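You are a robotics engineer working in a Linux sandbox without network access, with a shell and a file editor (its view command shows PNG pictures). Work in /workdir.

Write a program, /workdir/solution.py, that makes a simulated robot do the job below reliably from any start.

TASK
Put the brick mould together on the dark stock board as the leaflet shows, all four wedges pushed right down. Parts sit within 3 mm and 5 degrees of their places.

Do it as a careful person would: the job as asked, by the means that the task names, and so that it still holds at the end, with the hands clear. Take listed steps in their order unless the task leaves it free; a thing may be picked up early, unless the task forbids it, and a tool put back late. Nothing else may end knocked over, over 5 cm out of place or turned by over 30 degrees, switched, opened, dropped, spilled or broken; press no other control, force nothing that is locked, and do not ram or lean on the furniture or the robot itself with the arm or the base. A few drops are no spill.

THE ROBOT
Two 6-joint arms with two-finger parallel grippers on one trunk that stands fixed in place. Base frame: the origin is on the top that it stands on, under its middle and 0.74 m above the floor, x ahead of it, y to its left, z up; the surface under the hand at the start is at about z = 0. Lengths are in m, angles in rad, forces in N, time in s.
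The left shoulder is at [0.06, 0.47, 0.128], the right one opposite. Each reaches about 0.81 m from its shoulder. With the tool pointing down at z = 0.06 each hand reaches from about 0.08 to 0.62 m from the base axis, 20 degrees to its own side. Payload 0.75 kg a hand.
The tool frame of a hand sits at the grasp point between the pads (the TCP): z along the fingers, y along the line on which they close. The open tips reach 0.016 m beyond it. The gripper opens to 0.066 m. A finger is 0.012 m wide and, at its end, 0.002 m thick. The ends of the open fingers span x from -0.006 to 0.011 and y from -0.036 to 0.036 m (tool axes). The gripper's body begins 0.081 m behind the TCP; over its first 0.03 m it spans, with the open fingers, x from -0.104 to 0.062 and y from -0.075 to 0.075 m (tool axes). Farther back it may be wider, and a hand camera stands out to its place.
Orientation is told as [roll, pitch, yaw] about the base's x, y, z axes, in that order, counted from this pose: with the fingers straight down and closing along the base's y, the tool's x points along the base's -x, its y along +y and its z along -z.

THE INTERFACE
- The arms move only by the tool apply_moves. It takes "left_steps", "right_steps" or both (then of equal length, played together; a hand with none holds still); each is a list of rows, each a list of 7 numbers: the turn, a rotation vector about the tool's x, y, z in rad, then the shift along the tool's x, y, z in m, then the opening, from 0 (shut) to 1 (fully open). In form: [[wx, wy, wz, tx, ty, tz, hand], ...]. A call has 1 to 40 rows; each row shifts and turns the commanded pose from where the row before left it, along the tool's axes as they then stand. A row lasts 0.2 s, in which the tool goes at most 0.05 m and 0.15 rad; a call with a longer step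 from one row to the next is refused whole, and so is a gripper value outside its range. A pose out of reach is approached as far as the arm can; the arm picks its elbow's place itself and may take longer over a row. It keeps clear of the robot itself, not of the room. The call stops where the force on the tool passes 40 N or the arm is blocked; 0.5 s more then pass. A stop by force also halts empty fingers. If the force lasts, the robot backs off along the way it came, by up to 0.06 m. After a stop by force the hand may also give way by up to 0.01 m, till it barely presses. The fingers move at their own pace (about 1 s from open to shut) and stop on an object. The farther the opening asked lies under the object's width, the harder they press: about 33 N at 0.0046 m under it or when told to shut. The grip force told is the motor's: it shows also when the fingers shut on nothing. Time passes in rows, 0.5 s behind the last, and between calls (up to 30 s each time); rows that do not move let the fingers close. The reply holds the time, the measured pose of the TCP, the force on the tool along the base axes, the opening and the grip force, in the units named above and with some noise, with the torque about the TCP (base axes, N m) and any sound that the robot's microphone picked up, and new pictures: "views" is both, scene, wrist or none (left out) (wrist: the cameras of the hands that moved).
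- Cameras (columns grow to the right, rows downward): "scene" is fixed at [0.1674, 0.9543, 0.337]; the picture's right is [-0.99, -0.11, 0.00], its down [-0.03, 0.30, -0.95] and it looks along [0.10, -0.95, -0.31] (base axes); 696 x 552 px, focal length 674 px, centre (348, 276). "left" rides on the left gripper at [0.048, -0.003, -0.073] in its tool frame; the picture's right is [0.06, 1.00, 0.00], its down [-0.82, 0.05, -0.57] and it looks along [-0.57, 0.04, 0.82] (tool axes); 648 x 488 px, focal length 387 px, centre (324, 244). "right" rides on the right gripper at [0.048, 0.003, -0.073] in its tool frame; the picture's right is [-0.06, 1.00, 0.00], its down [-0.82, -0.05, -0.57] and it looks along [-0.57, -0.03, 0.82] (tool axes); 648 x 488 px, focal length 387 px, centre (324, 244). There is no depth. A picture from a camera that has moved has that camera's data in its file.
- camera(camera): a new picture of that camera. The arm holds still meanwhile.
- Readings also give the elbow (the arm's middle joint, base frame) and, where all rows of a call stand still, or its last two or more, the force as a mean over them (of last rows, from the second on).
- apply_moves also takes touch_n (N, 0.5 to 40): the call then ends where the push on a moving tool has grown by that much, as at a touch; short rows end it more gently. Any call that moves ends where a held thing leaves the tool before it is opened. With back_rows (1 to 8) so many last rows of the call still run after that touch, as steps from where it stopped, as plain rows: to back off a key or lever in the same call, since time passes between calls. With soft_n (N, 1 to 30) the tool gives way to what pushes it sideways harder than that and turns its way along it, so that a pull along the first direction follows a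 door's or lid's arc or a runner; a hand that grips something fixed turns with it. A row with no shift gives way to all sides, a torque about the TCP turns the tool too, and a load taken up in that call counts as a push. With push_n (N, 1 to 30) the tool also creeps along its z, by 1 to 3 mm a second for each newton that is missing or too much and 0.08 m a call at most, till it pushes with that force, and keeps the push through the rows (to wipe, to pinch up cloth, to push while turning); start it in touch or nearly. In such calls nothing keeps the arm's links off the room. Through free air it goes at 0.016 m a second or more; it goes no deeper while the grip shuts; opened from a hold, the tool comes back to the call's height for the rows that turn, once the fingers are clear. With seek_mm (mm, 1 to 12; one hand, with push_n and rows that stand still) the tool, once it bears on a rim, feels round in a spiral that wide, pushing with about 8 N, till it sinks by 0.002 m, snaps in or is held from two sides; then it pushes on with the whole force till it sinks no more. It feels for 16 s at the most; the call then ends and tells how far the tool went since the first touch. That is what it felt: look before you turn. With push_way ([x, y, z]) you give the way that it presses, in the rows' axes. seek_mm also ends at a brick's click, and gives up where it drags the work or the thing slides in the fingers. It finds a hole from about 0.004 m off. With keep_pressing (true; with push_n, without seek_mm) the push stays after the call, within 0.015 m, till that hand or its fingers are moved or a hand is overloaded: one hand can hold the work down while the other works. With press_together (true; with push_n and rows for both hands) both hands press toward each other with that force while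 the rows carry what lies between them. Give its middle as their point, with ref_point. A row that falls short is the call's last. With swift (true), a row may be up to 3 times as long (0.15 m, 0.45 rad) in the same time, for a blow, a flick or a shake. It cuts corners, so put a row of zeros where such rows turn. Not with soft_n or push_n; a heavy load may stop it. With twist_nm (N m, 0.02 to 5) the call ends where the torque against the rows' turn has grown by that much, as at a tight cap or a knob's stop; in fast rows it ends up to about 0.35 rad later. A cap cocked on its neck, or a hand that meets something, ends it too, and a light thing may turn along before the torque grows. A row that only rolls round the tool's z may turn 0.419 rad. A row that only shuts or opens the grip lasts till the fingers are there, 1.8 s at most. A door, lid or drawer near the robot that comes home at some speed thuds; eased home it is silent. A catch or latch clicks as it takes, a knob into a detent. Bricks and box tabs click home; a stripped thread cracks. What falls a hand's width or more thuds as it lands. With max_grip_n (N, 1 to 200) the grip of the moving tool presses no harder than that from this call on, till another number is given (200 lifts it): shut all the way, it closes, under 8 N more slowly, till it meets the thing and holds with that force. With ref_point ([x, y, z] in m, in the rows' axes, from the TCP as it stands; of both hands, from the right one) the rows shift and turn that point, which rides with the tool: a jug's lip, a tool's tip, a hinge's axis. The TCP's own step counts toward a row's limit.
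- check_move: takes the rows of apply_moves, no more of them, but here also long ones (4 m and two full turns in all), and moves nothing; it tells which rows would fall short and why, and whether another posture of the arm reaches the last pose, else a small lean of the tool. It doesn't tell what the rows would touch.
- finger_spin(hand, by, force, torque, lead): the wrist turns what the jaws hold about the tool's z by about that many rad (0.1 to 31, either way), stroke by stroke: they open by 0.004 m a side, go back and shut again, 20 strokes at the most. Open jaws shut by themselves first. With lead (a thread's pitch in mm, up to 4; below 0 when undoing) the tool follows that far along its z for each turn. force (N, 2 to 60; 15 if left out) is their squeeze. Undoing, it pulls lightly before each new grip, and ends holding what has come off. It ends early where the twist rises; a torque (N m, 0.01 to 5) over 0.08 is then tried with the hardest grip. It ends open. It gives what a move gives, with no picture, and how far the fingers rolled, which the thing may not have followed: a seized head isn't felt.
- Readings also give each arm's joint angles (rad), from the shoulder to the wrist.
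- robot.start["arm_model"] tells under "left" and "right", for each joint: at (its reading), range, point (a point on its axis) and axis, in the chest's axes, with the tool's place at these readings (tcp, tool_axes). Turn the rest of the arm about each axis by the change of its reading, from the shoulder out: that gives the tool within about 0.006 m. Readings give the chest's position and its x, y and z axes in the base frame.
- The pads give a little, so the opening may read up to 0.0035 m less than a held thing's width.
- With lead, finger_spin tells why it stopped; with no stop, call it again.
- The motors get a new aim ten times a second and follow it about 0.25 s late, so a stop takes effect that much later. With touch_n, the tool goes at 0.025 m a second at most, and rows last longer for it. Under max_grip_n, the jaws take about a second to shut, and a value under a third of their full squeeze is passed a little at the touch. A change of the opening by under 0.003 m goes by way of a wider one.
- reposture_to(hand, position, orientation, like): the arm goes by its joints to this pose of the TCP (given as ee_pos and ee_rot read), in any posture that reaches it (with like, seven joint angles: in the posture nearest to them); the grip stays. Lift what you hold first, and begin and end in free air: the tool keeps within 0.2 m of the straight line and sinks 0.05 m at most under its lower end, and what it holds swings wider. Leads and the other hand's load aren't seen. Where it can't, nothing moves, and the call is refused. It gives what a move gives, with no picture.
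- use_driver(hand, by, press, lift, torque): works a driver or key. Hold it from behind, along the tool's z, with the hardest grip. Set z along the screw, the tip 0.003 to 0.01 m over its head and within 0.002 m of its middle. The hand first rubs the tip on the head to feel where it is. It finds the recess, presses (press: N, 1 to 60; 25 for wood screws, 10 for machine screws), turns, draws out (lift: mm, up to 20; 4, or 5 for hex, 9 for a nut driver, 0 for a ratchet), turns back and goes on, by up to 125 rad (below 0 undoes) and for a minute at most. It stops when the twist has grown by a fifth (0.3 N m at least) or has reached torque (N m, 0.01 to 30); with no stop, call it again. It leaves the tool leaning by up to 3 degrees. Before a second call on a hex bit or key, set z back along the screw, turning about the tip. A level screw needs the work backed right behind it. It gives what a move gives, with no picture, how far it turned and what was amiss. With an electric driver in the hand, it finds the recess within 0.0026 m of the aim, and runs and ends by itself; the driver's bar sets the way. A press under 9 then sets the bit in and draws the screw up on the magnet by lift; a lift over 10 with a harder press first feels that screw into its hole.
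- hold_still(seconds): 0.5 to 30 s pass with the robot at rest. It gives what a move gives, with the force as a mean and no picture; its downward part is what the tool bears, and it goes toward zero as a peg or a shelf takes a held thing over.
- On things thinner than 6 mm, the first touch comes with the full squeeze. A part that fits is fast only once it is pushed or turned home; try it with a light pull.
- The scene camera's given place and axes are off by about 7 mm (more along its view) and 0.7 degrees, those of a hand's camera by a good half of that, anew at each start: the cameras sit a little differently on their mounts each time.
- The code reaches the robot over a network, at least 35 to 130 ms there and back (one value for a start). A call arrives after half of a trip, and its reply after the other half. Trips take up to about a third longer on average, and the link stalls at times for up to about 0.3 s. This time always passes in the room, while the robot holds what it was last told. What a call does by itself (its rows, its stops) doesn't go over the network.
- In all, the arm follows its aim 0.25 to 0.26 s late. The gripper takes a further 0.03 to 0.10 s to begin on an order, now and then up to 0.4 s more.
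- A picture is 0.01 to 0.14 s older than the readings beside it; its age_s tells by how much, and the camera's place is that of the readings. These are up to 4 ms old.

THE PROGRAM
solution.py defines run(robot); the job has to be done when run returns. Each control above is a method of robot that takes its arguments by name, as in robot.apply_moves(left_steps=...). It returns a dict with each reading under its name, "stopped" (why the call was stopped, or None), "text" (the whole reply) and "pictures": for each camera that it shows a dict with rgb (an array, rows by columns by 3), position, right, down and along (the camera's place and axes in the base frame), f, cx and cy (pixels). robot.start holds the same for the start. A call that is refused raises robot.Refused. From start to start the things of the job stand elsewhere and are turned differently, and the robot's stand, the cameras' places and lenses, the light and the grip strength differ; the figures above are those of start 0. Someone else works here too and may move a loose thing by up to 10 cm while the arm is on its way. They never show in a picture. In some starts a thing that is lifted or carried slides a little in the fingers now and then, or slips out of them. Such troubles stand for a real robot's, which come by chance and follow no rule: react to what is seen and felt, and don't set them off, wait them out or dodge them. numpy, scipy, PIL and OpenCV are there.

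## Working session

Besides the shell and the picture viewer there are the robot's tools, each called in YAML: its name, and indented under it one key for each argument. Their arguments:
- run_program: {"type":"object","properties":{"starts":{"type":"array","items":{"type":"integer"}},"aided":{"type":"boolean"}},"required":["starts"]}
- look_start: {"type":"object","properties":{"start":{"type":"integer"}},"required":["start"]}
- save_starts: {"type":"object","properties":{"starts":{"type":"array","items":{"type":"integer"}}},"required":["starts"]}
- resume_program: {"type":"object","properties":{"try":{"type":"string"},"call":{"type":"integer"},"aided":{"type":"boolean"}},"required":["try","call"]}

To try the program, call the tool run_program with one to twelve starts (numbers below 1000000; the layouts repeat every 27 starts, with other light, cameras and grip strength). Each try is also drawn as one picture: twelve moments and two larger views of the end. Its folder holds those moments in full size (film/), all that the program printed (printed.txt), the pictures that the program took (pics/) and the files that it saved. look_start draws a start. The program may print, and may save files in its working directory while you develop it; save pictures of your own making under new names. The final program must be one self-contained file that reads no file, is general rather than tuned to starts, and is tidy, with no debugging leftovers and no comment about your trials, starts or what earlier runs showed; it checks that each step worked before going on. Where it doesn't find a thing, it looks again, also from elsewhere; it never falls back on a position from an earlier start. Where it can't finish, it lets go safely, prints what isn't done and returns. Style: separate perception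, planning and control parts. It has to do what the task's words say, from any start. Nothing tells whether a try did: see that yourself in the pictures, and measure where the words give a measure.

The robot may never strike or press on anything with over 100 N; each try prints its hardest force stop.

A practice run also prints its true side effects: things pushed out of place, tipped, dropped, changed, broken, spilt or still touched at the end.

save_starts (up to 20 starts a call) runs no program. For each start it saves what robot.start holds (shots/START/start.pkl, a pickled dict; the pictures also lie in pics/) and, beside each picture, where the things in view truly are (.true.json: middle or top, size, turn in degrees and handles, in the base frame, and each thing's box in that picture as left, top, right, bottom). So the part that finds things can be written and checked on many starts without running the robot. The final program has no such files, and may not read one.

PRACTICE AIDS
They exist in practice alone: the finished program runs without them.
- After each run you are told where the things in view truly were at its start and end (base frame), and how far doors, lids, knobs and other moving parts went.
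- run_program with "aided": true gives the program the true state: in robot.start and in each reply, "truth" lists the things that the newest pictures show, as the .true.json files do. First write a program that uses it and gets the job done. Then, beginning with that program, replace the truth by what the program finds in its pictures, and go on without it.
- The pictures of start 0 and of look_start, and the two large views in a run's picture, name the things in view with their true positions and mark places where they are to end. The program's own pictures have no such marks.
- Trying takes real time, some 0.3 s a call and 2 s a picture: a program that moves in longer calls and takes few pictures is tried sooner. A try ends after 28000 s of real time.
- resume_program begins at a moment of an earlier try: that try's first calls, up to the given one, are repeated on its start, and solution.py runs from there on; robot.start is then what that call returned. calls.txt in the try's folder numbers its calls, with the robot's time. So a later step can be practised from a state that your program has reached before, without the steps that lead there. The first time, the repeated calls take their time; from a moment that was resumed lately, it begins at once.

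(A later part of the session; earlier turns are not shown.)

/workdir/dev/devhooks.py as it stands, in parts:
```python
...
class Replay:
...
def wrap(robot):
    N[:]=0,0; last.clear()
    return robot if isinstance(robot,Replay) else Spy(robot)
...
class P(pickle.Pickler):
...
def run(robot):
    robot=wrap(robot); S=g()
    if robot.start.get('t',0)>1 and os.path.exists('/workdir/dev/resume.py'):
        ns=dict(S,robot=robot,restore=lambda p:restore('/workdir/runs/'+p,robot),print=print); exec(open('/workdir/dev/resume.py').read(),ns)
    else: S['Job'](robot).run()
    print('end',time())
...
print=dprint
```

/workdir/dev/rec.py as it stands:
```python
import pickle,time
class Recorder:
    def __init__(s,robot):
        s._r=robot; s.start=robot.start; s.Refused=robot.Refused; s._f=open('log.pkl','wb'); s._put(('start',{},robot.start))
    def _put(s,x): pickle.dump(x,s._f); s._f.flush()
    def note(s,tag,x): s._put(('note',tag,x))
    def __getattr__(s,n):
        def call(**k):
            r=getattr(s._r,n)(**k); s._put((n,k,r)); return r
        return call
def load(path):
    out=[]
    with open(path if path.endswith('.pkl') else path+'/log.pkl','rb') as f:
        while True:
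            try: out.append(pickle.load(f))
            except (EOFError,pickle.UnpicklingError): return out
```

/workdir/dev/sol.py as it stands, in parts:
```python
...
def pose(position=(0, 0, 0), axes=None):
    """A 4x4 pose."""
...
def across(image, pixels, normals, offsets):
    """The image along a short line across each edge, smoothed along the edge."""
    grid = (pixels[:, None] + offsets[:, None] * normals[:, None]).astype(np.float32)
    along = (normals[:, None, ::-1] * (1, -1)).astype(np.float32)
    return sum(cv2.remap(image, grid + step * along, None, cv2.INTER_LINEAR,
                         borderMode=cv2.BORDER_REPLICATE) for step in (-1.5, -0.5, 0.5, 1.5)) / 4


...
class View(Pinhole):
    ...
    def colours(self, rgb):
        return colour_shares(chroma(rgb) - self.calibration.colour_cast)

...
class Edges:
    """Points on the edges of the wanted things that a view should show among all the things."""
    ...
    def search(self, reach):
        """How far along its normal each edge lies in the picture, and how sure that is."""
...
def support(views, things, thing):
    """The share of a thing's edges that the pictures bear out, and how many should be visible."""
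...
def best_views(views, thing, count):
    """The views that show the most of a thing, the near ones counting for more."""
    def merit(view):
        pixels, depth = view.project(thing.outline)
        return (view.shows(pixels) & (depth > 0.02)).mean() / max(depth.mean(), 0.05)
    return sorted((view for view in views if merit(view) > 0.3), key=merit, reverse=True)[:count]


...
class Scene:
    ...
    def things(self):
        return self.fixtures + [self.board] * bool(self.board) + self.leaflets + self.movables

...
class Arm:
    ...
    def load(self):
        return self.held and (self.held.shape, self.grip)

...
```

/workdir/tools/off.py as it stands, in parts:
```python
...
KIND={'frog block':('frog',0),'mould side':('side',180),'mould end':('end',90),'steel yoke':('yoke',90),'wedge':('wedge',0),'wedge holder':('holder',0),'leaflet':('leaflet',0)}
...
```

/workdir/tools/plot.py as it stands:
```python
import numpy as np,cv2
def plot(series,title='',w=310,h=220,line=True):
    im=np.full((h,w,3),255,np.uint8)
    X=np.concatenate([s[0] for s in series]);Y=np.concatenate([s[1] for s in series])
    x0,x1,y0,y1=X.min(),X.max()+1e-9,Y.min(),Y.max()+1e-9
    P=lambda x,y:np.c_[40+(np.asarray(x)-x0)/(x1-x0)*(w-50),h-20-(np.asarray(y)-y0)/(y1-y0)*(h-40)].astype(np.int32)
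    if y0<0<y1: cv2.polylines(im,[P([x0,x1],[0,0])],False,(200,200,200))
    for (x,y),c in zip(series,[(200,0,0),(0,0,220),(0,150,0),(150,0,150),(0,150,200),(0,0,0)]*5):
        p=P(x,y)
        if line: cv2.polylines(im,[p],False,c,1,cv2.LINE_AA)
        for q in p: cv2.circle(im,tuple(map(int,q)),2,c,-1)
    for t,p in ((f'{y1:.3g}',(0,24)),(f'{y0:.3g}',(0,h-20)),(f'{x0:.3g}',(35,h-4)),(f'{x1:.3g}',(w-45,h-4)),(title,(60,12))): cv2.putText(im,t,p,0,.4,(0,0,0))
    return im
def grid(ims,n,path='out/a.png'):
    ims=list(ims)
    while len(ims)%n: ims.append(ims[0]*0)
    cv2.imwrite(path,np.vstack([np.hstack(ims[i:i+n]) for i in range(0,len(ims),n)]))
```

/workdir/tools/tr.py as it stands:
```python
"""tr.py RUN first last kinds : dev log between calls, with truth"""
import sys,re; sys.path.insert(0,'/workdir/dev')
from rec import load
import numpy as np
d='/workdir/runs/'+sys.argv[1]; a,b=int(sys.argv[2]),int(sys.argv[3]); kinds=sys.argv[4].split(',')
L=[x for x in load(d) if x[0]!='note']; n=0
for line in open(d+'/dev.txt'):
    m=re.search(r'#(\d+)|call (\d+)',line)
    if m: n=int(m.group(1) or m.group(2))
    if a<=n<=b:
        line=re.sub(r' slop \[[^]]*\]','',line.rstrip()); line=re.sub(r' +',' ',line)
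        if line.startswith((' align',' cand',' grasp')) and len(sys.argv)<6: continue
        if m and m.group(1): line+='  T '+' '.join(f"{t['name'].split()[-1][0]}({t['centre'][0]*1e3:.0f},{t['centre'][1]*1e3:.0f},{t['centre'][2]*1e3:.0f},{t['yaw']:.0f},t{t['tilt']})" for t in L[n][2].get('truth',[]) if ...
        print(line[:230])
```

```bash
cd /workdir; export OMP_NUM_THREADS=1 OPENBLAS_NUM_THREADS=1; cat > tools/t_turn2.py <<'E'
import sys,glob,pickle; sys.path.insert(0,'/workdir/tools')
from off import *
import devhooks as DEV
for f in sorted(glob.glob('/workdir/out/sv/*.pkl')):
    job,views=pickle.load(open(f,'rb')); sc=job.scene
    for v in views: v.rgb=v.rgb.astype(np.float32)
    S=int(f.split('start')[1][:-4]); out=[]
    L=load('/workdir/runs/'+f.split('/')[-1][:-4])[:9]
    T=[t for x in L for t in x[2].get('truth',[])]
    off=np.median([min((th.centre-t['centre'] for t in T if t['name'] in KIND and KIND[t['name']][0]==th.kind),key=np.linalg.norm) for th in sc.loose],axis=0)
    for th in sc.loose:
        s=support(best_views(views,th,6),sc.things,th)[0]
        d=(min((th.centre-t['centre'] for t in T if t['name'] in KIND and KIND[t['name']][0]==th.kind),key=np.linalg.norm)-off)*1e3
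        if s<0.8 or np.linalg.norm(d)>3.5: out.append(f"{th.kind} {s:.2f} {(d@th.pose[:3,:3]).round(0)}")
    print(f[-15:-4],(off*1e3).round(0),out)
E
python3 tools/t_turn2.py
```

```text
019_start27 [-1. -0. -0.] []
019_start29 [2. 2. 0.] ['frog 0.77 [-0. -0.  0.]']
019_start35 [ 2. -3. -0.] ['frog 0.75 [ 0. -0.  0.]']
019_start37 [-4.  1. -0.] []
019_start41 [-1. -1.  0.] []
019_start43 [2. 1. 0.] ['wedge 0.80 [-0. -0. -0.]']
019_start47 [ 4.  0. -0.] ['wedge 0.79 [ 0. -0. -0.]', 'wedge 0.80 [-0. -0. -1.]', 'side 0.65 [17.  0. -0.]']
019_start48 [-7.  2.  0.] ['frog 0.77 [-0.  0.  0.]']
020_start42 [ 3.  1. -0.] ['wedge 0.80 [-0.  0.  0.]']
020_start43 [2. 1. 0.] ['wedge 0.78 [-0. -0.  0.]']
020_start44 [6. 0. 0.] ['wedge 0.76 [-0.  1.  0.]']
020_start46 [ 4. -0.  0.] []
020_start53 [ 1.  1. -0.] ['wedge 0.77 [-0.  0.  0.]', 'wedge 0.78 [ 0. -1.  0.]', 'wedge 0.79 [ 0. -0.  0.]']
020_start56 [ 2.  2. -0.] ['frog 0.79 [-0. -0. -0.]', 'wedge 0.79 [0. 1. 0.]']
020_start64 [-5.  1. -0.] []
020_start75 [-7.  2. -0.] ['frog 0.75 [-1.  0.  0.]']
021_start30 [1. 1. 0.] ['frog 0.80 [-0. -0.  0.]', 'wedge 0.80 [0. 1. 0.]']
021_start32 [ 1.  1. -0.] ['frog 0.72 [-0. -0.  0.]', 'wedge 0.79 [-0. -0.  0.]', 'wedge 0.76 [1. 1. 0.]']
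021_start34 [ 4. -3. -0.] ['frog 0.76 [-1. -0.  0.]']
021_start38 [ 0. -2.  0.] []
021_start46 [ 5. -1.  0.] []
021_start56 [2. 2. 0.] ['frog 0.79 [-0. -0.  0.]', 'wedge 0.79 [-1.  0.  0.]']
021_start74 [ 3.  1. -0.] ['wedge 0.78 [-1.  1.  0.]', 'wedge 0.79 [-0. -0. -1.]']
021_start75 [-7.  2. -0.] ['frog 0.75 [-1.  0.  0.]']
```

```bash
cd /workdir; export OMP_NUM_THREADS=1 OPENBLAS_NUM_THREADS=1; python3 tools/tr.py 021_start30 70 230 side,end | cut -c1-190
```

```text
 placed #75 0.96 moved [ 2.5 -0.1 1.8 -6. -8.2 0.1]  T s(443,70,61,-90,t0)
side right from [ 0.284 -0.159 0.041] to ('side', 1) lean 20 cost 2.1 t 205 call 75 cpu 49
 sight #78 0.98 moved [-0.9 1.6 0. 0. -0.1 -5.8]  T s(443,70,61,-90,t0)
 sight #80 0.96 moved [-0.1 0.1 -0. 0. -0. -1. ]  T s(443,70,61,-90,t0)
 held #86 0.96 moved [ 0.6 -0.6 -2.6 3.3 -23.9 -0.4] grip [ 0.7 -0. -2.2 -0.7 21.4 -1.7]  T s(443,70,61,-90,t0) s(283,-159,141,-179,t1)
 held #88 0.93 moved [ 0.6 2.1 2.7 -2.6 27.7 -0.5] grip [ -0.1 -0. 0.2 -1.8 -22.8 -0.1]  T s(443,70,61,-90,t0) s(320,65,117,90,t1)
 held #90 0.91 moved [ 0.3 0.2 0.4 -1.5 1.1 0.2] grip [-0.1 -0. 0.2 -0.5 1.2 0.3]  T s(443,70,61,-90,t0) s(317,65,81,90,t1)
 lower 5 at 7.5 miss 1.2 [0.8 1.7 0.5]
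 lower -4 at 0.0 miss 1.8 [0.6 3.3 0.9]
 placed #98 0.87 moved [ -1.8 -1.1 1.7 -6. -14.3 2.4]  T s(443,70,61,-90,t0) s(316,69,61,90,t0)
end left from [0.305 0.374 0.041] to ('end', 0) lean 0 cost 0.9 t 255 call 98 cpu 53
 sight #101 0.98 moved [ 0.8 -0.1 0. 0. 0. -3.3]  T s(443,70,61,-90,t0) s(316,69,61,90,t0)
 sight #103 0.97 moved [ 0.2 -0.2 0. 0. 0. -2. ]  T s(443,70,61,-90,t0) s(316,69,61,90,t0)
 held #109 0.91 moved [ 1. -0.9 1.1 -1.9 -16. -0.3] grip [-0.6 0.1 -0.2 -2.8 18.3 -0.9]  T s(443,70,61,-90,t0) e(305,373,143,-75,t1) s(316,69,61,90,t0)
 held #111 0.93 moved [-1.5 -0.1 -0.1 -1.2 24. 4.1] grip [ 0.2 0. 1. 4.4 -26.3 2.5]  T s(443,70,61,-90,t0) e(376,196,163,-90,t1) s(316,69,61,90,t0)
 held #113 0.90 moved [-0.2 0.2 -0.1 0.7 0.1 0.8] grip [-0.1 -0. 0. 1.1 -0. 0. ]  T s(443,70,61,-90,t0) e(377,197,154,-90,t0) s(316,69,61,90,t0)
 lower 75 at 79.2 miss 3.0 [ 3.8 -1.2 7.8]
 lower 72 at 76.2 miss 1.7 [-1. 1.6 3.7]
 held #119 0.92 moved [ -8.4 0.4 1.1 1. 124.9 -4.8] grip [ -0.4 -0. 0.5 0.5 -125. -4. ]  T s(443,70,61,-90,t0) e(376,195,137,-90,t6) s(316,69,61,90,t1)
 held #121 0.93 moved [ 0.4 -0.5 -0.1 -3.3 11.8 1.6] grip [ 1.1 -0. -0.5 -1.3 -11.5 2.7]  T s(443,70,61,-90,t0) e(378,195,154,-90,t0) s(316,69,61,90,t0)
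 lower 75 at 77.3 miss 2.5 [ 1.4 -1.5 3.8]
 held #125 0.80 moved [-0.4 0.1 0.2 -4.4 7.5 6.6] grip [ 0.1 -0. -0.1 -3.3 -7.4 6.6]  T s(443,70,61,-90,t0) e(378,194,138,-90,t1) s(316,70,61,90,t0)
 lower 50 at 51.3 miss 1.7 [ 1.3 -1.1 2.6]
 lower 25 at 26.9 miss 2.7 [ 1.3 -4. 3.8]
 lower -4 at 0.8 miss 4.7 [ 2.7 -1.8 7.6]
 placed #132 0.93 moved [-0.6 -0.7 2.7 14.1 3.5 9.4]  T s(443,71,61,-90,t0) e(381,193,61,-90,t0) s(316,71,61,90,t0)
end right from [ 0.219 -0.201 0.041] to ('end', 1) lean 10 cost 1.4 t 332 call 132 cpu 55
 sight #135 0.98 moved [ 0.9 0.5 0. -0. 0. 0.4]  T s(443,71,61,-90,t0) e(381,193,61,-90,t0) s(316,71,61,90,t0)
 sight #137 0.98 moved [-0.2 0.8 -0. -0. -0. 0.6]  T s(443,71,61,-90,t0) e(381,193,61,-90,t0) s(316,71,61,90,t0)
 held #143 0.92 moved [-0.9 0.4 -0.5 12.4 19.7 -2. ] grip [ 0.6 -0. -1.4 -11.6 14.7 -1.5]  T s(443,71,61,-90,t0) e(381,193,61,-90,t0) s(316,71,61,90,t0) e(216,-203,143,-96,t1)
 held #145 0.97 moved [ 0.9 0.5 -0.9 6.7 -14.7 2.9] grip [ 0.3 0.1 0.3 -3. -9.4 -0.7]  T s(443,71,61,-90,t0) e(381,193,61,-90,t0) s(316,71,61,90,t0) e(380,-52,163,-90,t1)
 held #147 0.97 moved [ 0.3 0.1 -0.3 2.7 -3.9 -0.8] grip [ 0.2 0.1 0. -2.7 -2.7 -0.7]  T s(443,71,61,-90,t0) e(381,193,61,-90,t0) s(316,71,61,90,t0) e(380,-54,156,-90,t0)
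 lower 75 at 76.8 miss 0.5 [ 8.7 12.6 2.3]
 held #153 0.94 moved [ 0.7 -0.4 0.5 -3.2 -6.3 -1.8] grip [ 0.1 -0. 0.1 3.7 -5.3 -0.5]  T s(443,71,61,-90,t0) e(381,193,61,-90,t0) s(316,71,61,90,t0) e(380,-53,141,-91,t0)
 lower 50 at 50.1 miss 1.1 [1.1 3.2 2.2]
 lower 25 at 27.1 miss 0.9 [0.7 1.1 3. ]
 lower -4 at -1.9 miss 1.3 [0.9 1.7 2.4]
 placed #160 0.96 moved [ 1.3 -0.3 4.4 0. 31.2 -1.9]  T s(444,70,61,-90,t0) e(381,193,61,-90,t0) s(316,71,61,90,t0) e(380,-53,61,-91,t0)
Setback: the end is not right in its place
end right from [ 0.383 -0.051 0.065] to ('end', 1) lean 20 cost 1.5 t 399 call 160 cpu 57
 sight #162 0.96 moved [ 0. 0.5 0.2 6.7 -7.1 0.7]  T s(444,70,61,-90,t0) e(381,193,61,-90,t0) s(316,71,61,90,t0) e(380,-53,61,-91,t0)
 sight #164 0.93 moved [-0.8 0.5 -2.6 6.7 -1.2 -0.3]  T s(444,70,61,-90,t0) e(381,193,61,-90,t0) s(316,71,61,90,t0) e(380,-53,61,-91,t0)
 held #170 0.92 moved [ 0.7 0.2 -7.9 -0.6 -34.9 -0.4] grip [ 4.2 0.1 -6.4 0.2 -34.6 0.2]  T s(443,70,61,-90,t0) e(381,193,61,-90,t0) s(316,70,61,90,t0) e(379,-53,140,-90,t1)
 held #172 0.97 moved [-0.4 0.3 -1.3 0.1 0.6 -0.1] grip [ 0.2 -0. -0.2 -1. 0.9 -0.5]  T s(443,70,61,-90,t0) e(381,193,61,-90,t0) s(316,70,61,90,t0) e(378,-52,163,-90,t1)
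 held #174 0.95 moved [ 0.2 0.3 0.2 2. -1.7 -0.1] grip [-0. 0. 0.1 -1.1 -1.2 -0.6]  T s(443,70,61,-90,t0) e(381,193,61,-90,t0) s(316,70,61,90,t0) e(380,-54,157,-90,t1)
 lower 75 at 77.5 miss 0.4 [ 6.4 12.9 2.4]
 held #180 0.92 moved [ 0.4 -0.4 0.6 1.2 -3.4 -0.9] grip [-0. 0. 0.1 -0.6 -2.9 -1.6]  T s(443,70,61,-90,t0) e(381,193,61,-90,t0) s(316,70,61,90,t0) e(380,-54,142,-90,t1)
 lower 50 at 52.1 miss 0.8 [0.7 1.8 2.8]
 lower 25 at 27.3 miss 0.8 [ 0.2 -0.1 1.7]
 lower -4 at -1.5 miss 0.7 [0. 1.5 2.5]
 placed #187 0.96 moved [ 0. -0. 4.1 1.8 21.1 3.8]  T s(443,70,61,-90,t0) e(381,193,61,-90,t0) s(316,70,61,90,t0) e(380,-53,61,-90,t0)
Setback: the end is not right in its place
end right from [ 0.382 -0.051 0.065] to ('end', 1) lean 25 cost 1.6 t 454 call 187 cpu 60
 sight #189 0.95 moved [ 0.2 0.3 0.3 1.5 -1.6 1.3]  T s(443,70,61,-90,t0) e(381,193,61,-90,t0) s(316,70,61,90,t0) e(380,-53,61,-90,t0)
 sight #191 0.93 moved [-0.5 -0.2 -2.4 -4.2 -3.5 -1.8]  T s(443,70,61,-90,t0) e(381,193,61,-90,t0) s(316,70,61,90,t0) e(380,-53,61,-90,t0)
 held #197 0.91 moved [ 1.7 -0.3 -4. 1.6 -15.3 -2.5] grip [ 1.4 -0.1 -2.9 -1.3 -14.1 -3.9]  T s(443,69,61,-90,t0) e(381,193,61,-90,t0) s(316,69,61,90,t0) e(377,-53,144,-90,t0)
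 held #199 0.91 moved [ 0.2 0.7 -0.8 0. 0.1 0.1] grip [ 0. 0. -0. 0.4 1.5 -0.3]  T s(443,69,61,-90,t0) e(381,193,61,-90,t0) s(316,69,61,90,t0) e(376,-52,163,-90,t1)
 held #201 0.92 moved [-0.2 -0.3 -0.2 -0.2 -0.5 -0.4] grip [ 0. -0. -0.1 -0.2 -0.9 0. ]  T s(443,69,61,-90,t0) e(381,193,61,-90,t0) s(316,69,61,90,t0) e(378,-54,156,-90,t1)
 lower 75 at 77.5 miss 0.9 [0.1 0.3 3.1]
 lower 72 at 72.4 miss 1.1 [2.7 2.6 2.4]
 held #205 0.90 moved [-0.3 0.1 0.9 1.3 0.9 2.6] grip [-0.1 0. 0.2 -0.6 2. 0.8]  T s(443,69,61,-90,t0) e(381,193,61,-90,t0) s(316,69,61,90,t0) e(379,-54,136,-90,t1)
 lower 50 at 54.0 miss 1.2 [1. 0.5 2. ]
 lower 25 at 27.7 miss 2.0 [0.6 1.3 1.9]
 lower -4 at -1.1 miss 1.2 [0.3 0.2 1.6]
 placed #212 0.95 moved [-0.4 0.1 3.6 0.9 17.9 -3.9]  T s(444,69,61,-90,t0) e(381,193,61,-90,t0) s(316,70,61,90,t0) e(379,-53,61,-90,t0)
Setback: the end is not right in its place
end right from [ 0.381 -0.052 0.065] to ('end', 1) lean 20 cost 1.7 t 496 call 212 cpu 62
 sight #214 0.96 moved [ -3.7 -1.2 0.3 -10.6 3.1 1.7]  T s(444,69,61,-90,t0) e(381,193,61,-90,t0) s(316,70,61,90,t0) e(379,-53,61,-90,t0)
 sight #216 0.97 moved [ 2.3 0.9 -2.3 13.1 -18.4 0.9]  T s(444,69,61,-90,t0) e(381,193,61,-90,t0) s(316,70,61,90,t0) e(379,-53,61,-90,t0)
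 held #222 0.89 moved [ 2.8 0.4 -1. 7.8 -2. -0.4] grip [ 1.8 0. -3. 4.2 3.1 -3.7]  T s(444,69,61,-90,t0) e(381,193,61,-90,t0) s(316,69,61,90,t0) e(379,-53,143,-90,t0)
 held #224 0.91 moved [-0.1 0.1 0.2 3.6 0.5 1.7] grip [ 0.2 -0. -0.2 1.5 -0. -0.5]  T s(444,69,61,-90,t0) e(381,193,61,-90,t0) s(316,69,61,90,t0) e(379,-52,161,-90,t0)
 held #226 0.93 moved [-0.5 -0. 0.3 0.9 -4. 0.2] grip [-0.9 -0.1 0.5 1.1 3.6 0.9]  T s(444,69,61,-90,t0) e(381,193,61,-90,t0) s(316,69,61,90,t0) e(378,-53,155,-91,t0)
 lower 75 at 78.5 miss 0.5 [ 6.3 12.1 3.4]
 lower 72 at 76.5 miss 0.1 [1.5 1.8 3.9]
```

```bash
cd /workdir; export OMP_NUM_THREADS=1 OPENBLAS_NUM_THREADS=1; python3 tools/tr.py 021_start30 224 300 side,end x | sed -e 's/grip \[[^]]*\]//' | cut -c1-170 | head -60
```

```text
 held #224 0.91 moved [-0.1 0.1 0.2 3.6 0.5 1.7]   T s(444,69,61,-90,t0) e(381,193,61,-90,t0) s(316,69,61,90,t0) e(379,-52,161,-90,t0)
 held #226 0.93 moved [-0.5 -0. 0.3 0.9 -4. 0.2]   T s(444,69,61,-90,t0) e(381,193,61,-90,t0) s(316,69,61,90,t0) e(378,-53,155,-91,t0)
 align 0 miss 1.9 dz -2.5
 align 1 miss 1.1 dz -0.3
 align 2 miss 0.7 dz -0.3
 lower 75 at 78.5 miss 0.5 [ 6.3 12.1 3.4]
 lower 72 at 76.5 miss 0.1 [1.5 1.8 3.9]
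 held #232 0.95 moved [-1. 0.1 -0.2 -0.2 -3.2 3.3]   T s(444,69,61,-90,t0) e(381,193,61,-90,t0) s(316,69,61,90,t0) e(380,-53,136,-91,t0)
 lower 50 at 53.0 miss 0.7 [0.3 1.1 3. ]
 lower 25 at 28.5 miss 0.2 [1. 3.7 2.6]
 lower -4 at 1.4 miss 0.9 [-1.4 2.5 9. ]
 placed #239 0.96 moved [-2.2 0. 3.7 -0.7 20. -5. ]  T s(444,69,61,-90,t0) e(381,193,61,-90,t0) s(316,71,61,90,t0) e(381,-53,61,-91,t0)
Setback: the end is not right in its place
end right from [ 0.38 -0.052 0.065] to ('end', 1) lean 30 cost 1.8 t 554 call 239 cpu 65
 sight #241 0.94 moved [ 0.5 0.4 0.8 1.9 -2.5 -3. ]  T s(444,69,61,-90,t0) e(381,193,61,-90,t0) s(316,71,61,90,t0) e(381,-53,61,-91,t0)
 sight #243 0.92 moved [ -1. -0.1 -2.4 -3.2 -10.3 -0.7]  T s(444,69,61,-90,t0) e(381,193,61,-90,t0) s(316,71,61,90,t0) e(381,-53,61,-91,t0)
 grasp miss [-0.1 0. -0.2 -2.8 -0.9 -1.6]
 held #249 0.91 moved [ 0.3 0.3 -2.8 6.9 -11.1 5.9]   T s(444,69,61,-90,t0) e(381,193,61,-90,t0) s(316,70,61,90,t0) e(380,-52,140,-90,t0)
 held #251 0.90 moved [-0.1 0.2 -1.5 -2.3 9.1 0.2]   T s(444,69,61,-90,t0) e(381,193,61,-90,t0) s(316,70,61,90,t0) e(384,-54,163,-91,t0)
 held #253 0.91 moved [-0. 0.1 -0.2 -0.2 3.4 -1. ]   T s(444,69,61,-90,t0) e(381,193,61,-90,t0) s(316,70,61,90,t0) e(382,-52,160,-91,t0)
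 align 0 miss 1.0 dz 0.7
 align 1 miss 1.5 dz -0.6
 align 2 miss 0.9 dz -1.7
 lower 75 at 78.6 miss 2.0 [-0.6 2.1 4.9]
 lower 72 at 74.7 miss 2.3 [0. 0.1 2.6]
 held #259 0.84 moved [ 4.8 -0.4 0.6 -1.2 -73.3 -5.8]   T s(447,69,62,-90,t4) e(381,193,61,-90,t0) s(316,70,61,90,t0) e(386,-53,138,-91,t5)
 held #261 0.88 moved [ 0.8 0.1 -0.5 0. -7.7 1.1]   T s(443,69,61,-90,t0) e(380,193,61,-90,t0) s(316,70,61,90,t0) e(384,-54,158,-91,t1)
 align 0 miss 1.1 dz 0.1
 align 1 miss 0.9 dz 2.0
 lower 75 at 75.3 miss 1.0 [0.2 4.3 5.9]
 held #265 0.83 moved [ 4.5 -0.3 0.6 -0.8 -68. -3.1]   T s(446,69,62,-90,t4) e(380,193,61,-90,t0) s(316,70,61,90,t0) e(385,-53,138,-91,t5)
 held #267 0.74 moved [ 2.1 0.1 -0.9 -2.1 -26.6 -1.8]   T s(443,69,61,-90,t0) e(379,193,61,-90,t0) s(316,70,61,90,t0) e(383,-53,155,-91,t2)
 align 0 miss 0.7 dz -1.5
 align 1 miss 1.5 dz 3.3
 align 2 miss 1.1 dz 1.2
 align 3 miss 1.4 dz -2.6
 lower 75 at 79.2 miss 1.2 [ 5.2 10.1 1.4]
 lower 72 at 78.2 miss 2.4 [5.3 9.8 5.8]
 held #274 0.75 moved [-0.1 0. 0.3 0.7 -2.2 -0.1]   T s(444,69,61,-90,t0) e(379,193,61,-90,t0) s(316,70,61,90,t0) e(383,-52,142,-91,t1)
 lower 50 at 56.4 miss 4.0 [-3.8 0.6 8. ]
 wiggled at 52.0 miss 2.5 [ 4.5 10.9 3.3]
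 lower 25 at 28.7 miss 6.3 [-5.7 -2. 7.5]
 lower -4 at 22.3 miss 7.8 [-7.5 -1.8 25.1]
 wiggled at 20.4 miss 2.4 [2.3 6.6 1.7]
 held #281 0.76 moved [ 45.4 -0.4 26. -3.2 -731.6 -9.9]   T s(451,69,63,-90,t12) e(379,193,61,-90,t0) s(316,70,61,90,t0) e(397,-53,172,-91,t44)
 align 0 miss 14.6 dz -7.9
 align 1 miss 15.0 dz -9.4
 align 2 miss 15.2 dz -1.8
 align 3 miss 15.4 dz -16.5
Setback: a pose is out of reach
Setback: a pose is out of reach
Setback: a pose is out of reach
Setback: a pose is out of reach
Setback: a pose is out of reach
Setback: a pose is out of reach
Setback: a pose is out of reach
Setback: a pose is out of reach
Setback: a pose is out of reach
Setback: a pose is out of reach
Setback: a pose is out of reach
```

```bash
cd /workdir; export OMP_NUM_THREADS=1 OPENBLAS_NUM_THREADS=1; python3 tools/tr.py 021_start32 70 260 side,end | sed -e 's/grip \[[^]]*\]//' | cut -c1-160 | grep -v sight | head -70
```

```text
 held #77 0.97 moved [-0.7 0.3 -0.2 10.4 21.8 0.8]   T 
 held #79 0.96 moved [ 0.2 -0.4 1.6 -11.9 -4.8 -0.4]   T 
 held #81 0.97 moved [ 0.2 -0.1 0.3 1.6 -2.5 -2.3]   T 
 lower 4 at 5.0 miss 1.6 [ 0.8 -1.4 2.5]
 lower -4 at 0.5 miss 1.6 [ 1.1 4.6 14.6]
 placed #91 0.92 moved [-0.8 -1. 1.7 -2.4 2.9 -2. ]  T 
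side left from [0.431 0.439 0.041] to ('side', 1) lean 10 cost 1.1 t 304 call 91 cpu 72
 held #101 0.82 moved [ 0.5 -0.1 -0.4 2.3 -12.2 3.2]   T s(429,442,140,151,t1)
 held #103 0.86 moved [-0.4 -0.3 -0.2 2. 9.3 -1.9]   T s(267,-30,126,91,t2)
 held #105 0.93 moved [-0. 0.2 0.8 -1.3 1.8 -1.1]   T s(265,-30,86,90,t1)
 lower 5 at 5.6 miss 1.2 [ 1.2 -2.7 1.1]
 lower -4 at 4.3 miss 1.6 [-0.3 3.8 11. ]
 wiggled at 0.0 miss 0.9 [ 4.9 -10.8 -0.9]
 placed #113 0.94 moved [-2.4 -0.1 3.2 -7.4 17.4 -0.1]  T s(267,-31,61,90,t0)
side right from [ 0.288 -0.255 0.041] to ('side', 0) lean 10 cost 1.6 t 353 call 113 cpu 74
 held #124 0.90 moved [ 1.1 0.5 -1.1 -4.1 -14.6 -8.4]   T s(267,-31,61,90,t0) s(285,-257,140,-177,t0)
 held #126 0.94 moved [ 0.8 1.6 0.3 -2.4 5.8 2.2]   T s(267,-31,61,90,t0) s(393,-31,115,-90,t1)
 held #128 0.91 moved [-0.7 -0.4 1.1 -1.7 1.8 -0. ]   T s(267,-31,61,90,t0) s(394,-32,85,-90,t1)
 lower 5 at 8.2 miss 1.5 [4.5 7.5 1.1]
 lower -4 at -0.2 miss 1.3 [ 4.8 5.1 13.9]
 placed #138 0.95 moved [-3.5 -0.6 3.1 -4.7 15.4 1.9]  T s(267,-31,61,90,t0) s(394,-30,61,-90,t0)
end left from [0.167 0.266 0.041] to ('end', 0) lean 0 cost 1.1 t 414 call 138 cpu 78
 held #149 0.95 moved [ 1.2 0.6 0.2 9.3 -8.3 0.9]   T s(267,-31,61,90,t0) s(394,-30,61,-90,t0)
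 held #151 0.81 moved [ 0.4 -0.8 0.3 -3.6 31.5 -0.5]   T s(267,-31,61,90,t0) e(329,90,163,-91,t1) s(394,-30,61,-90,t0)
 held #153 0.87 moved [ 0.4 0.4 -0.4 0.7 0.1 0.5]   T s(267,-31,61,90,t0) e(328,92,156,-91,t1) s(394,-30,61,-90,t0)
 lower 75 at 76.2 miss 1.8 [ 1.4 -1.9 4.5]
 held #157 0.89 moved [ 0.1 -0.2 0.4 -1.6 -0.4 3.8]   T s(266,-30,61,90,t1) e(328,93,137,-91,t2) s(394,-30,61,-90,t0)
 lower 50 at 52.1 miss 2.9 [0.5 1. 3.4]
 lower 25 at 26.1 miss 2.1 [ 1.9 -2.3 3.6]
 lower -4 at 0.3 miss 3.4 [ 3.5 -0.9 8.8]
 placed #164 0.93 moved [ -2.5 0.4 3.5 -11.9 18.7 12.2]  T s(267,-29,61,90,t0) e(330,93,61,-91,t0) s(394,-31,61,-90,t0)
end right from [ 0.204 -0.351 0.041] to ('end', 1) lean 0 cost 1.3 t 470 call 164 cpu 80
 held #175 0.92 moved [ 1.2 0.3 -1.6 1.7 -18.1 -6.1]   T s(267,-29,61,90,t0) e(330,93,61,-91,t0) s(394,-31,61,-90,t0)
 held #177 0.81 moved [ 1.1 -0.1 1.4 2.2 27.7 -2.7]   T s(267,-29,61,90,t0) e(330,93,61,-91,t0) s(394,-31,61,-90,t0) e(329,-156,164,-91,t1)
 held #179 0.86 moved [ 0.1 -0.4 0.2 -0.9 6.8 -1. ]   T s(267,-29,61,90,t0) e(330,93,61,-91,t0) s(394,-31,61,-90,t0) e(331,-154,156,-91,t0)
 lower 75 at 76.9 miss 1.3 [1.1 1.5 3.9]
 held #184 0.86 moved [ 0.6 0.2 -0.2 -0. 2.7 2.7]   T s(267,-29,61,90,t0) e(330,93,61,-91,t0) s(394,-31,61,-90,t0) e(329,-154,138,-91,t1)
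 lower 50 at 51.2 miss 2.3 [1.7 2.4 3.7]
 lower 25 at 26.3 miss 1.9 [1.4 1.5 3.6]
 lower -4 at 1.1 miss 2.8 [0.1 0.4 7. ]
 placed #191 0.94 moved [ -3.1 0.8 4.4 -15.3 7.9 14.8]  T s(266,-29,61,90,t0) e(330,93,61,-91,t0) s(394,-31,61,-90,t0) e(330,-153,61,-90,t0)
Setback: the end is not right in its place
end right from [ 0.329 -0.151 0.065] to ('end', 1) lean 10 cost 0.8 t 528 call 191 cpu 83
 held #201 0.97 moved [ -0.4 0.1 -3.7 1. -36.6 -0.9]   T s(266,-30,61,90,t0) e(330,93,61,-91,t0) s(394,-31,61,-90,t0) e(329,-153,143,-90,t1)
 held #203 0.97 moved [ 0. 1.4 -1.8 0.3 -0.8 1.7]   T s(266,-30,61,90,t0) e(330,93,61,-91,t0) s(394,-31,61,-90,t0) e(330,-155,164,-92,t0)
 held #205 0.95 moved [ 0.1 -0.6 1.1 0.2 -2.4 -1.6]   T s(266,-30,61,90,t0) e(330,93,61,-91,t0) s(394,-31,61,-90,t0) e(330,-156,162,-92,t1)
 lower 75 at 78.8 miss 1.7 [0.7 3.4 8.4]
 lower 72 at 75.2 miss 1.0 [1.1 3.1 5.9]
 held #210 0.94 moved [ 8.2 0.3 1. 0.6 -104.9 -5.1]   T s(266,-30,61,90,t0) e(330,93,61,-91,t0) s(397,-31,62,-90,t6) e(335,-155,138,-92,t7)
 held #212 0.95 moved [ 0.1 -0. -0.3 -2.6 -7.3 -1. ]   T s(266,-30,61,90,t0) e(329,93,61,-91,t0) s(393,-31,61,-90,t0) e(331,-156,157,-92,t1)
 lower 75 at 76.4 miss 0.8 [1.5 2.9 7.6]
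 held #216 0.96 moved [ 6.8 -0.1 0.7 -0.1 -96.2 -2. ]   T s(266,-30,61,90,t0) e(329,93,61,-91,t0) s(397,-31,62,-90,t5) e(334,-156,139,-92,t6)
 held #218 0.93 moved [ 0.6 0.2 0.6 -0.2 -12.6 -0.1]   T s(266,-30,61,90,t0) e(329,93,61,-91,t0) s(393,-31,61,-90,t0) e(332,-156,155,-91,t1)
 lower 75 at 77.4 miss 2.2 [1.7 3.5 4.9]
 held #221 0.92 moved [ 0.9 -0.1 0.7 2.5 -5.7 3. ]   T s(266,-30,61,90,t0) e(329,93,61,-91,t0) s(393,-31,61,-90,t0) e(331,-154,138,-91,t1)
 lower 50 at 52.4 miss 2.6 [1. 2.4 4.2]
 lower 25 at 27.8 miss 3.1 [0.4 3.9 3.9]
 lower -4 at 0.2 miss 3.6 [ 2.1 5.9 17.1]
 placed #228 0.94 moved [ 3.3 1.7 5.7 -2.2 19.7 17.5]  T s(266,-30,61,90,t0) e(329,93,61,-91,t0) s(394,-31,61,-90,t0) e(331,-153,61,-91,t0)
Setback: the end is not right in its place
end right from [ 0.336 -0.151 0.066] to ('end', 1) lean 0 cost 0.8 t 607 call 228 cpu 86
 held #238 0.92 moved [ -1.8 0. -3.9 -1.8 -41.2 -1.6]   T s(266,-30,61,90,t0) e(329,93,61,-91,t0) s(394,-31,61,-90,t0) e(330,-152,143,-90,t0)
 held #240 0.95 moved [-0.3 0.5 -0.4 -0.7 -9.4 0. ]   T s(266,-30,61,90,t0) e(329,93,61,-91,t0) s(394,-31,61,-90,t0) e(330,-155,160,-92,t0)
 held #242 0.95 moved [ 0.1 -0.5 -0.1 -1. -0.8 0. ]   T s(266,-30,61,90,t0) e(329,93,61,-91,t0) s(394,-31,61,-90,t0) e(330,-155,155,-92,t1)
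 lower 75 at 78.0 miss 2.1 [0.8 4.1 5.3]
 lower 72 at 75.2 miss 1.7 [0.9 1.1 3.4]
 held #249 0.97 moved [-0.4 0.1 0.2 2.6 4.6 1.2]   T s(266,-30,61,90,t0) e(329,93,61,-91,t0) s(394,-31,61,-90,t0) e(330,-154,136,-91,t1)
 lower 50 at 52.2 miss 2.1 [1.3 1.8 4.1]
 lower 25 at 27.2 miss 2.7 [1.9 2.1 4. ]
 lower -4 at -0.1 miss 2.5 [ 0.6 3.4 13.8]
```

```bash
cd /workdir; export OMP_NUM_THREADS=1 OPENBLAS_NUM_THREADS=1; mkdir -p out/reg; cat > tools/cache_reg.py <<'E'
"""replays runs with their own solution.py and caches every register call"""
import sys,os,glob,pickle,io; sys.path.insert(0,'/workdir/dev')
import devhooks as DEV
from rec import load
import numpy as np
DEV.LOUD=False; DEV.OUT='/workdir/out/replay'; DEV.DRAW=False; DEV.checkpoint=lambda job:None
for d in sys.argv[1:]:
    G={'__name__':'run'}; exec(open(d+'/solution.py').read(),G); G['print']=lambda *a:None
    L=load(d); R=DEV.Replay(L); orig=G['register']; out=open('/workdir/out/reg/'+os.path.basename(d)+'.pkl','wb')
    def register(view,scene,slop,reaches,focus,spread,carried=False):
        tag=sys._getframe(1).f_code.co_name; up=sys._getframe(3).f_code.co_name if carried else ''
        rgb=view.rgb; view.rgb=rgb.astype('uint8')
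        DEV.P(out).dump((DEV.N[0],tag,up,(view,scene,slop,reaches,focus,spread,carried),R.log[R.i][2].get('truth')))
        view.rgb=rgb
        return orig(view,scene,slop,reaches,focus,spread,carried)
    G['register']=register
    try: G['Job'](DEV.wrap(R)).run()
    except SystemExit as e: print(d,e)
    print(d,DEV.N[0],len(L)-1); out.close()
E
(timeout 560 python3 tools/cache_reg.py runs/021_start{30,32,34,38} > out/c1.txt 2>&1 &  timeout 560 python3 tools/cache_reg.py runs/021_start{46,56,74,75} > out/c2.txt 2>&1; wait); grep -v STOP out/c1.txt out/c2.txt | grep runs; du -sh out/reg
```

```text
out/c1.txt:runs/021_start30 285 285
out/c1.txt:runs/021_start32 321 321
out/c1.txt:runs/021_start34 518 518
out/c1.txt:runs/021_start38 292 292
out/c2.txt:runs/021_start46 313 313
out/c2.txt:runs/021_start56 451 451
out/c2.txt:runs/021_start74 299 299
out/c2.txt:runs/021_start75 355 355
920M	out/reg
```

```bash
cd /workdir; export OMP_NUM_THREADS=1 OPENBLAS_NUM_THREADS=1; (timeout 560 python3 tools/cache_reg.py runs/020_start{42,43,44,53} > out/c1.txt 2>&1 &  timeout 560 python3 tools/cache_reg.py runs/020_start64 runs/019_start{27,35,47} > out/c2.txt 2>&1; wait); grep -v STOP out/c1.txt out/c2.txt | grep -E "runs|Error"; python3 - <<'E'
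import sys; sys.path.insert(0,'/workdir/dev'); sys.path.insert(0,'/workdir/tools')
from off import *
import devhooks
f=open('/workdir/out/reg/021_start30.pkl','rb')
for k in range(22):
    n,tag,up,a,T=pickle.load(f); print(n,tag,up,a[4].kind,a[3],end=' | ')
print(T)
E
```

```text
out/c1.txt:runs/020_start42 275 275
out/c1.txt:runs/020_start43 338 338
out/c1.txt:runs/020_start44 275 275
out/c1.txt:runs/020_start53 268 268
out/c2.txt:runs/020_start64 287 287
out/c2.txt:runs/019_start27 309 309
out/c2.txt:ValueError: The truth value of an array with more than one element is ambiguous. Use a.any() or a.all()
10 sight  wedge (14, 8, 4, 3) | 12 sight  wedge (8, 4, 3) | 18 find_in_hand pick wedge (12, 8, 4, 3) | 20 find_in_hand set_down wedge (12, 8, 4, 3) | 29 sight  wedge (12, 8, 4, 3) | 32 sight  frog (14, 8, 4, 3) | 34 sight  frog (8, 4, 3) | 40 find_in_hand pick frog (12, 8, 4, 3) | 42 find_in_hand put frog (12, 8, 4, 3) | 44 find_in_hand put frog (6, 4, 3) | 52 put  frog (8, 4, 3) | 54 sight  side (14, 8, 4, 3) | 56 sight  side (8, 4, 3) | 62 find_in_hand pick side (12, 8, 4, 3) | 64 find_in_hand put side (12, 8, 4, 3) | 66 find_in_hand put side (6, 4, 3) | 75 put  side (8, 4, 3) | 78 sight  side (14, 8, 4, 3) | 80 sight  side (8, 4, 3) | 86 find_in_hand pick side (12, 8, 4, 3) | 88 find_in_hand put side (12, 8, 4, 3) | 90 find_in_hand put side (6, 4, 3) | [{'name': 'frog block', 'centre': [0.381, 0.07, 0.042], 'size': [0.16, 0.052, 0.02], 'yaw': 90.0, 'tilt': 0, 'foot_top_z': [0.032, 0.052]}, {'name': 'mould side', 'centre': [0.443, 0.07, 0.061], 'size': [0.35, 0.018, 0.082], 'yaw': -90.0, 'tilt': 0, 'foot_top_z': [0.02, 0.102]}, {'name': 'mould end', 'centre': [0.304, 0.373, 0.041], 'size': [0.016, 0.12, 0.082], 'yaw': -75.0, 'tilt': 0, 'foot_top_z': [0.0, 0.082]}, {'name':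 'steel yoke', 'centre': [0.286, 0.452, 0.022], 'size': [0.023, 0.183, 0.043], 'yaw': -98.0, 'tilt': 0, 'foot_top_z': [0.0, 0.043]}, {'name': 'wedge', 'centre': [0.61, 0.457, 0.031], 'size': [0.02, 0.02, 0.062], 'yaw': -46.0, 'tilt': 0, 'foot_top_z': [0.0, 0.062]}, {'name': 'wedge', 'centre': [0.533, 0.355, 0.031], 'size': [0.02, 0.02, 0.062], 'yaw': -68.0, 'tilt': 0, 'foot_top_z': [0.0, 0.062]}, {'name': 'mould side', 'centre': [0.317, 0.065, 0.081], 'size': [0.35, 0.018, 0.082], 'yaw': 90.0, 'tilt': 1, 'foot_top_z': [0.038, 0.124]}, {'name': 'mould end', 'centre': [0.218, -0.203, 0.041], 'size': [0.016, 0.12, 0.082], 'yaw': -96.0, 'tilt': 0, 'foot_top_z': [0.0, 0.082]}, {'name': 'steel yoke', 'centre': [0.173, -0.327, 0.022], 'size': [0.023, 0.183, 0.043], 'yaw': 47.0, 'tilt': 0, 'foot_top_z': [0.0, 0.043]}, {'name': 'wedge', 'centre': [0.549, -0.323, 0.031], 'size': [0.02, 0.02, 0.062], 'yaw': -120.0, 'tilt': 0, 'foot_top_z': [0.0, 0.062]}, {'name': 'wedge', 'centre': [0.615, -0.161, 0.031], 'size': [0.02, 0.02, 0.062], 'yaw': 64.0, 'tilt': 0, 'foot_top_z': [0.0, 0.062]}, {'name': 'wedge holder', 'centre': [0.46, 0.395, 0.024], 'size': [0.099, 0.044, 0.048], 'yaw': -90.0, 'tilt': 0, 'foot_top_z': [0.0, 0.048]}, {'name': 'wedge holder', 'centre': [0.46, -0.255, 0.024], 'size': [0.099, 0.044, 0.048], 'yaw': -90.0, 'tilt': 0, 'foot_top_z': [0.0, 0.048]}, {'name': 'leaflet', 'centre': [0.706, 0.182, 0.133], 'size': [0.42, 0.193, 0.265], 'yaw': -89.0, 'tilt': 0, 'foot_top_z': [0.0, 0.265]}]
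```

```bash
cd /workdir; export OMP_NUM_THREADS=1 OPENBLAS_NUM_THREADS=1; rm out/reg/019_start35.pkl out/reg/019_start47.pkl 2>/dev/null; cat > tools/regs.py <<'E'
import sys,glob; sys.path.insert(0,'/workdir/dev'); sys.path.insert(0,'/workdir/tools')
from off import *
import sol,devhooks
def records(pattern='*',keep=lambda n,tag,up,kind,reaches:True):
    for f in sorted(glob.glob(f'/workdir/out/reg/{pattern}.pkl')):
        with open(f,'rb') as h:
            while True:
                try: n,tag,up,a,T=pickle.load(h)
                except EOFError: break
                if keep(n,tag,up,a[4].kind,a[3]):
                    a[0].rgb=a[0].rgb.astype(np.float32); yield f.split('/')[-1][:-4].replace('_start','/'),n,tag,up,a,T
def true_of(th,T):
    c=[np.array(t['centre']) for t in T if t['name'] in KIND and KIND[t['name']][0]==th.kind]
    c=min(c,key=lambda c:np.linalg.norm(c-th.centre),default=None)
    return c if c is not None and np.linalg.norm(c-th.centre)<.02 else None
E
cat > tools/t_bias.py <<'E'
from regs import *
rows=[]
for run,n,tag,up,a,T in records(keep=lambda n,tag,up,kind,re:tag=='sight'):
    view,scene,slop,reaches,focus,spread,carried=a
    if register(*a)<.8: continue
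    e=Edges(view,scene.things,scene.movables+[scene.board]); off,w=e.search(3)
    L=across(view.rgb,e.pixels+off[:,None]*e.normals,e.normals,np.array([-3.,3.])).mean(2)
    k=(w>.5)&(np.abs(off)<2)
    rows+=[(run,scene.things[t].kind,*r) for t,r in zip(e.thing[k],np.c_[off,L,e.depth,e.colours.T][k])]
pickle.dump(rows,open('/workdir/out/bias.pkl','wb'))
R=np.array([r[2:] for r in rows]); runs=np.array([r[0] for r in rows])
c=(R[:,2]-R[:,1])/(R[:,2]+R[:,1]); o=R[:,0]*np.sign(c); c=np.abs(c)
for lo,hi in ((0,.05),(.05,.1),(.1,.2),(.2,.3),(.3,.4),(.4,.5),(.5,.7),(.7,1)):
    k=(c>=lo)&(c<hi); print(lo,hi,k.sum(),o[k].mean().round(3),o[k].std().round(2))
for r in sorted(set(runs)):
    k=(runs==r)&(c>.1); print(r,(o[k]@c[k]/(c[k]@c[k])).round(2),end='; ')
E
cd tools; time python3 t_bias.py
```

```text
0 0.05 22765 -0.042 0.5
0.05 0.1 22738 -0.059 0.5
0.1 0.2 35664 -0.088 0.49
0.2 0.3 23846 -0.14 0.47
0.3 0.4 15922 -0.153 0.45
0.4 0.5 10554 -0.191 0.47
0.5 0.7 10015 -0.164 0.43
0.7 1 2382 -0.18 0.42
019/27 -0.33; 020/42 -0.41; 020/43 -0.39; 020/44 -0.48; 020/53 -0.56; 020/64 -0.39; 021/30 -0.23; 021/32 -0.52; 021/34 -0.42; 021/38 -0.39; 021/46 -0.39; 021/56 -0.27; 021/74 -0.46; 021/75 -0.48; 
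real	1m6.600s
user	0m46.189s
sys	0m20.141s
```

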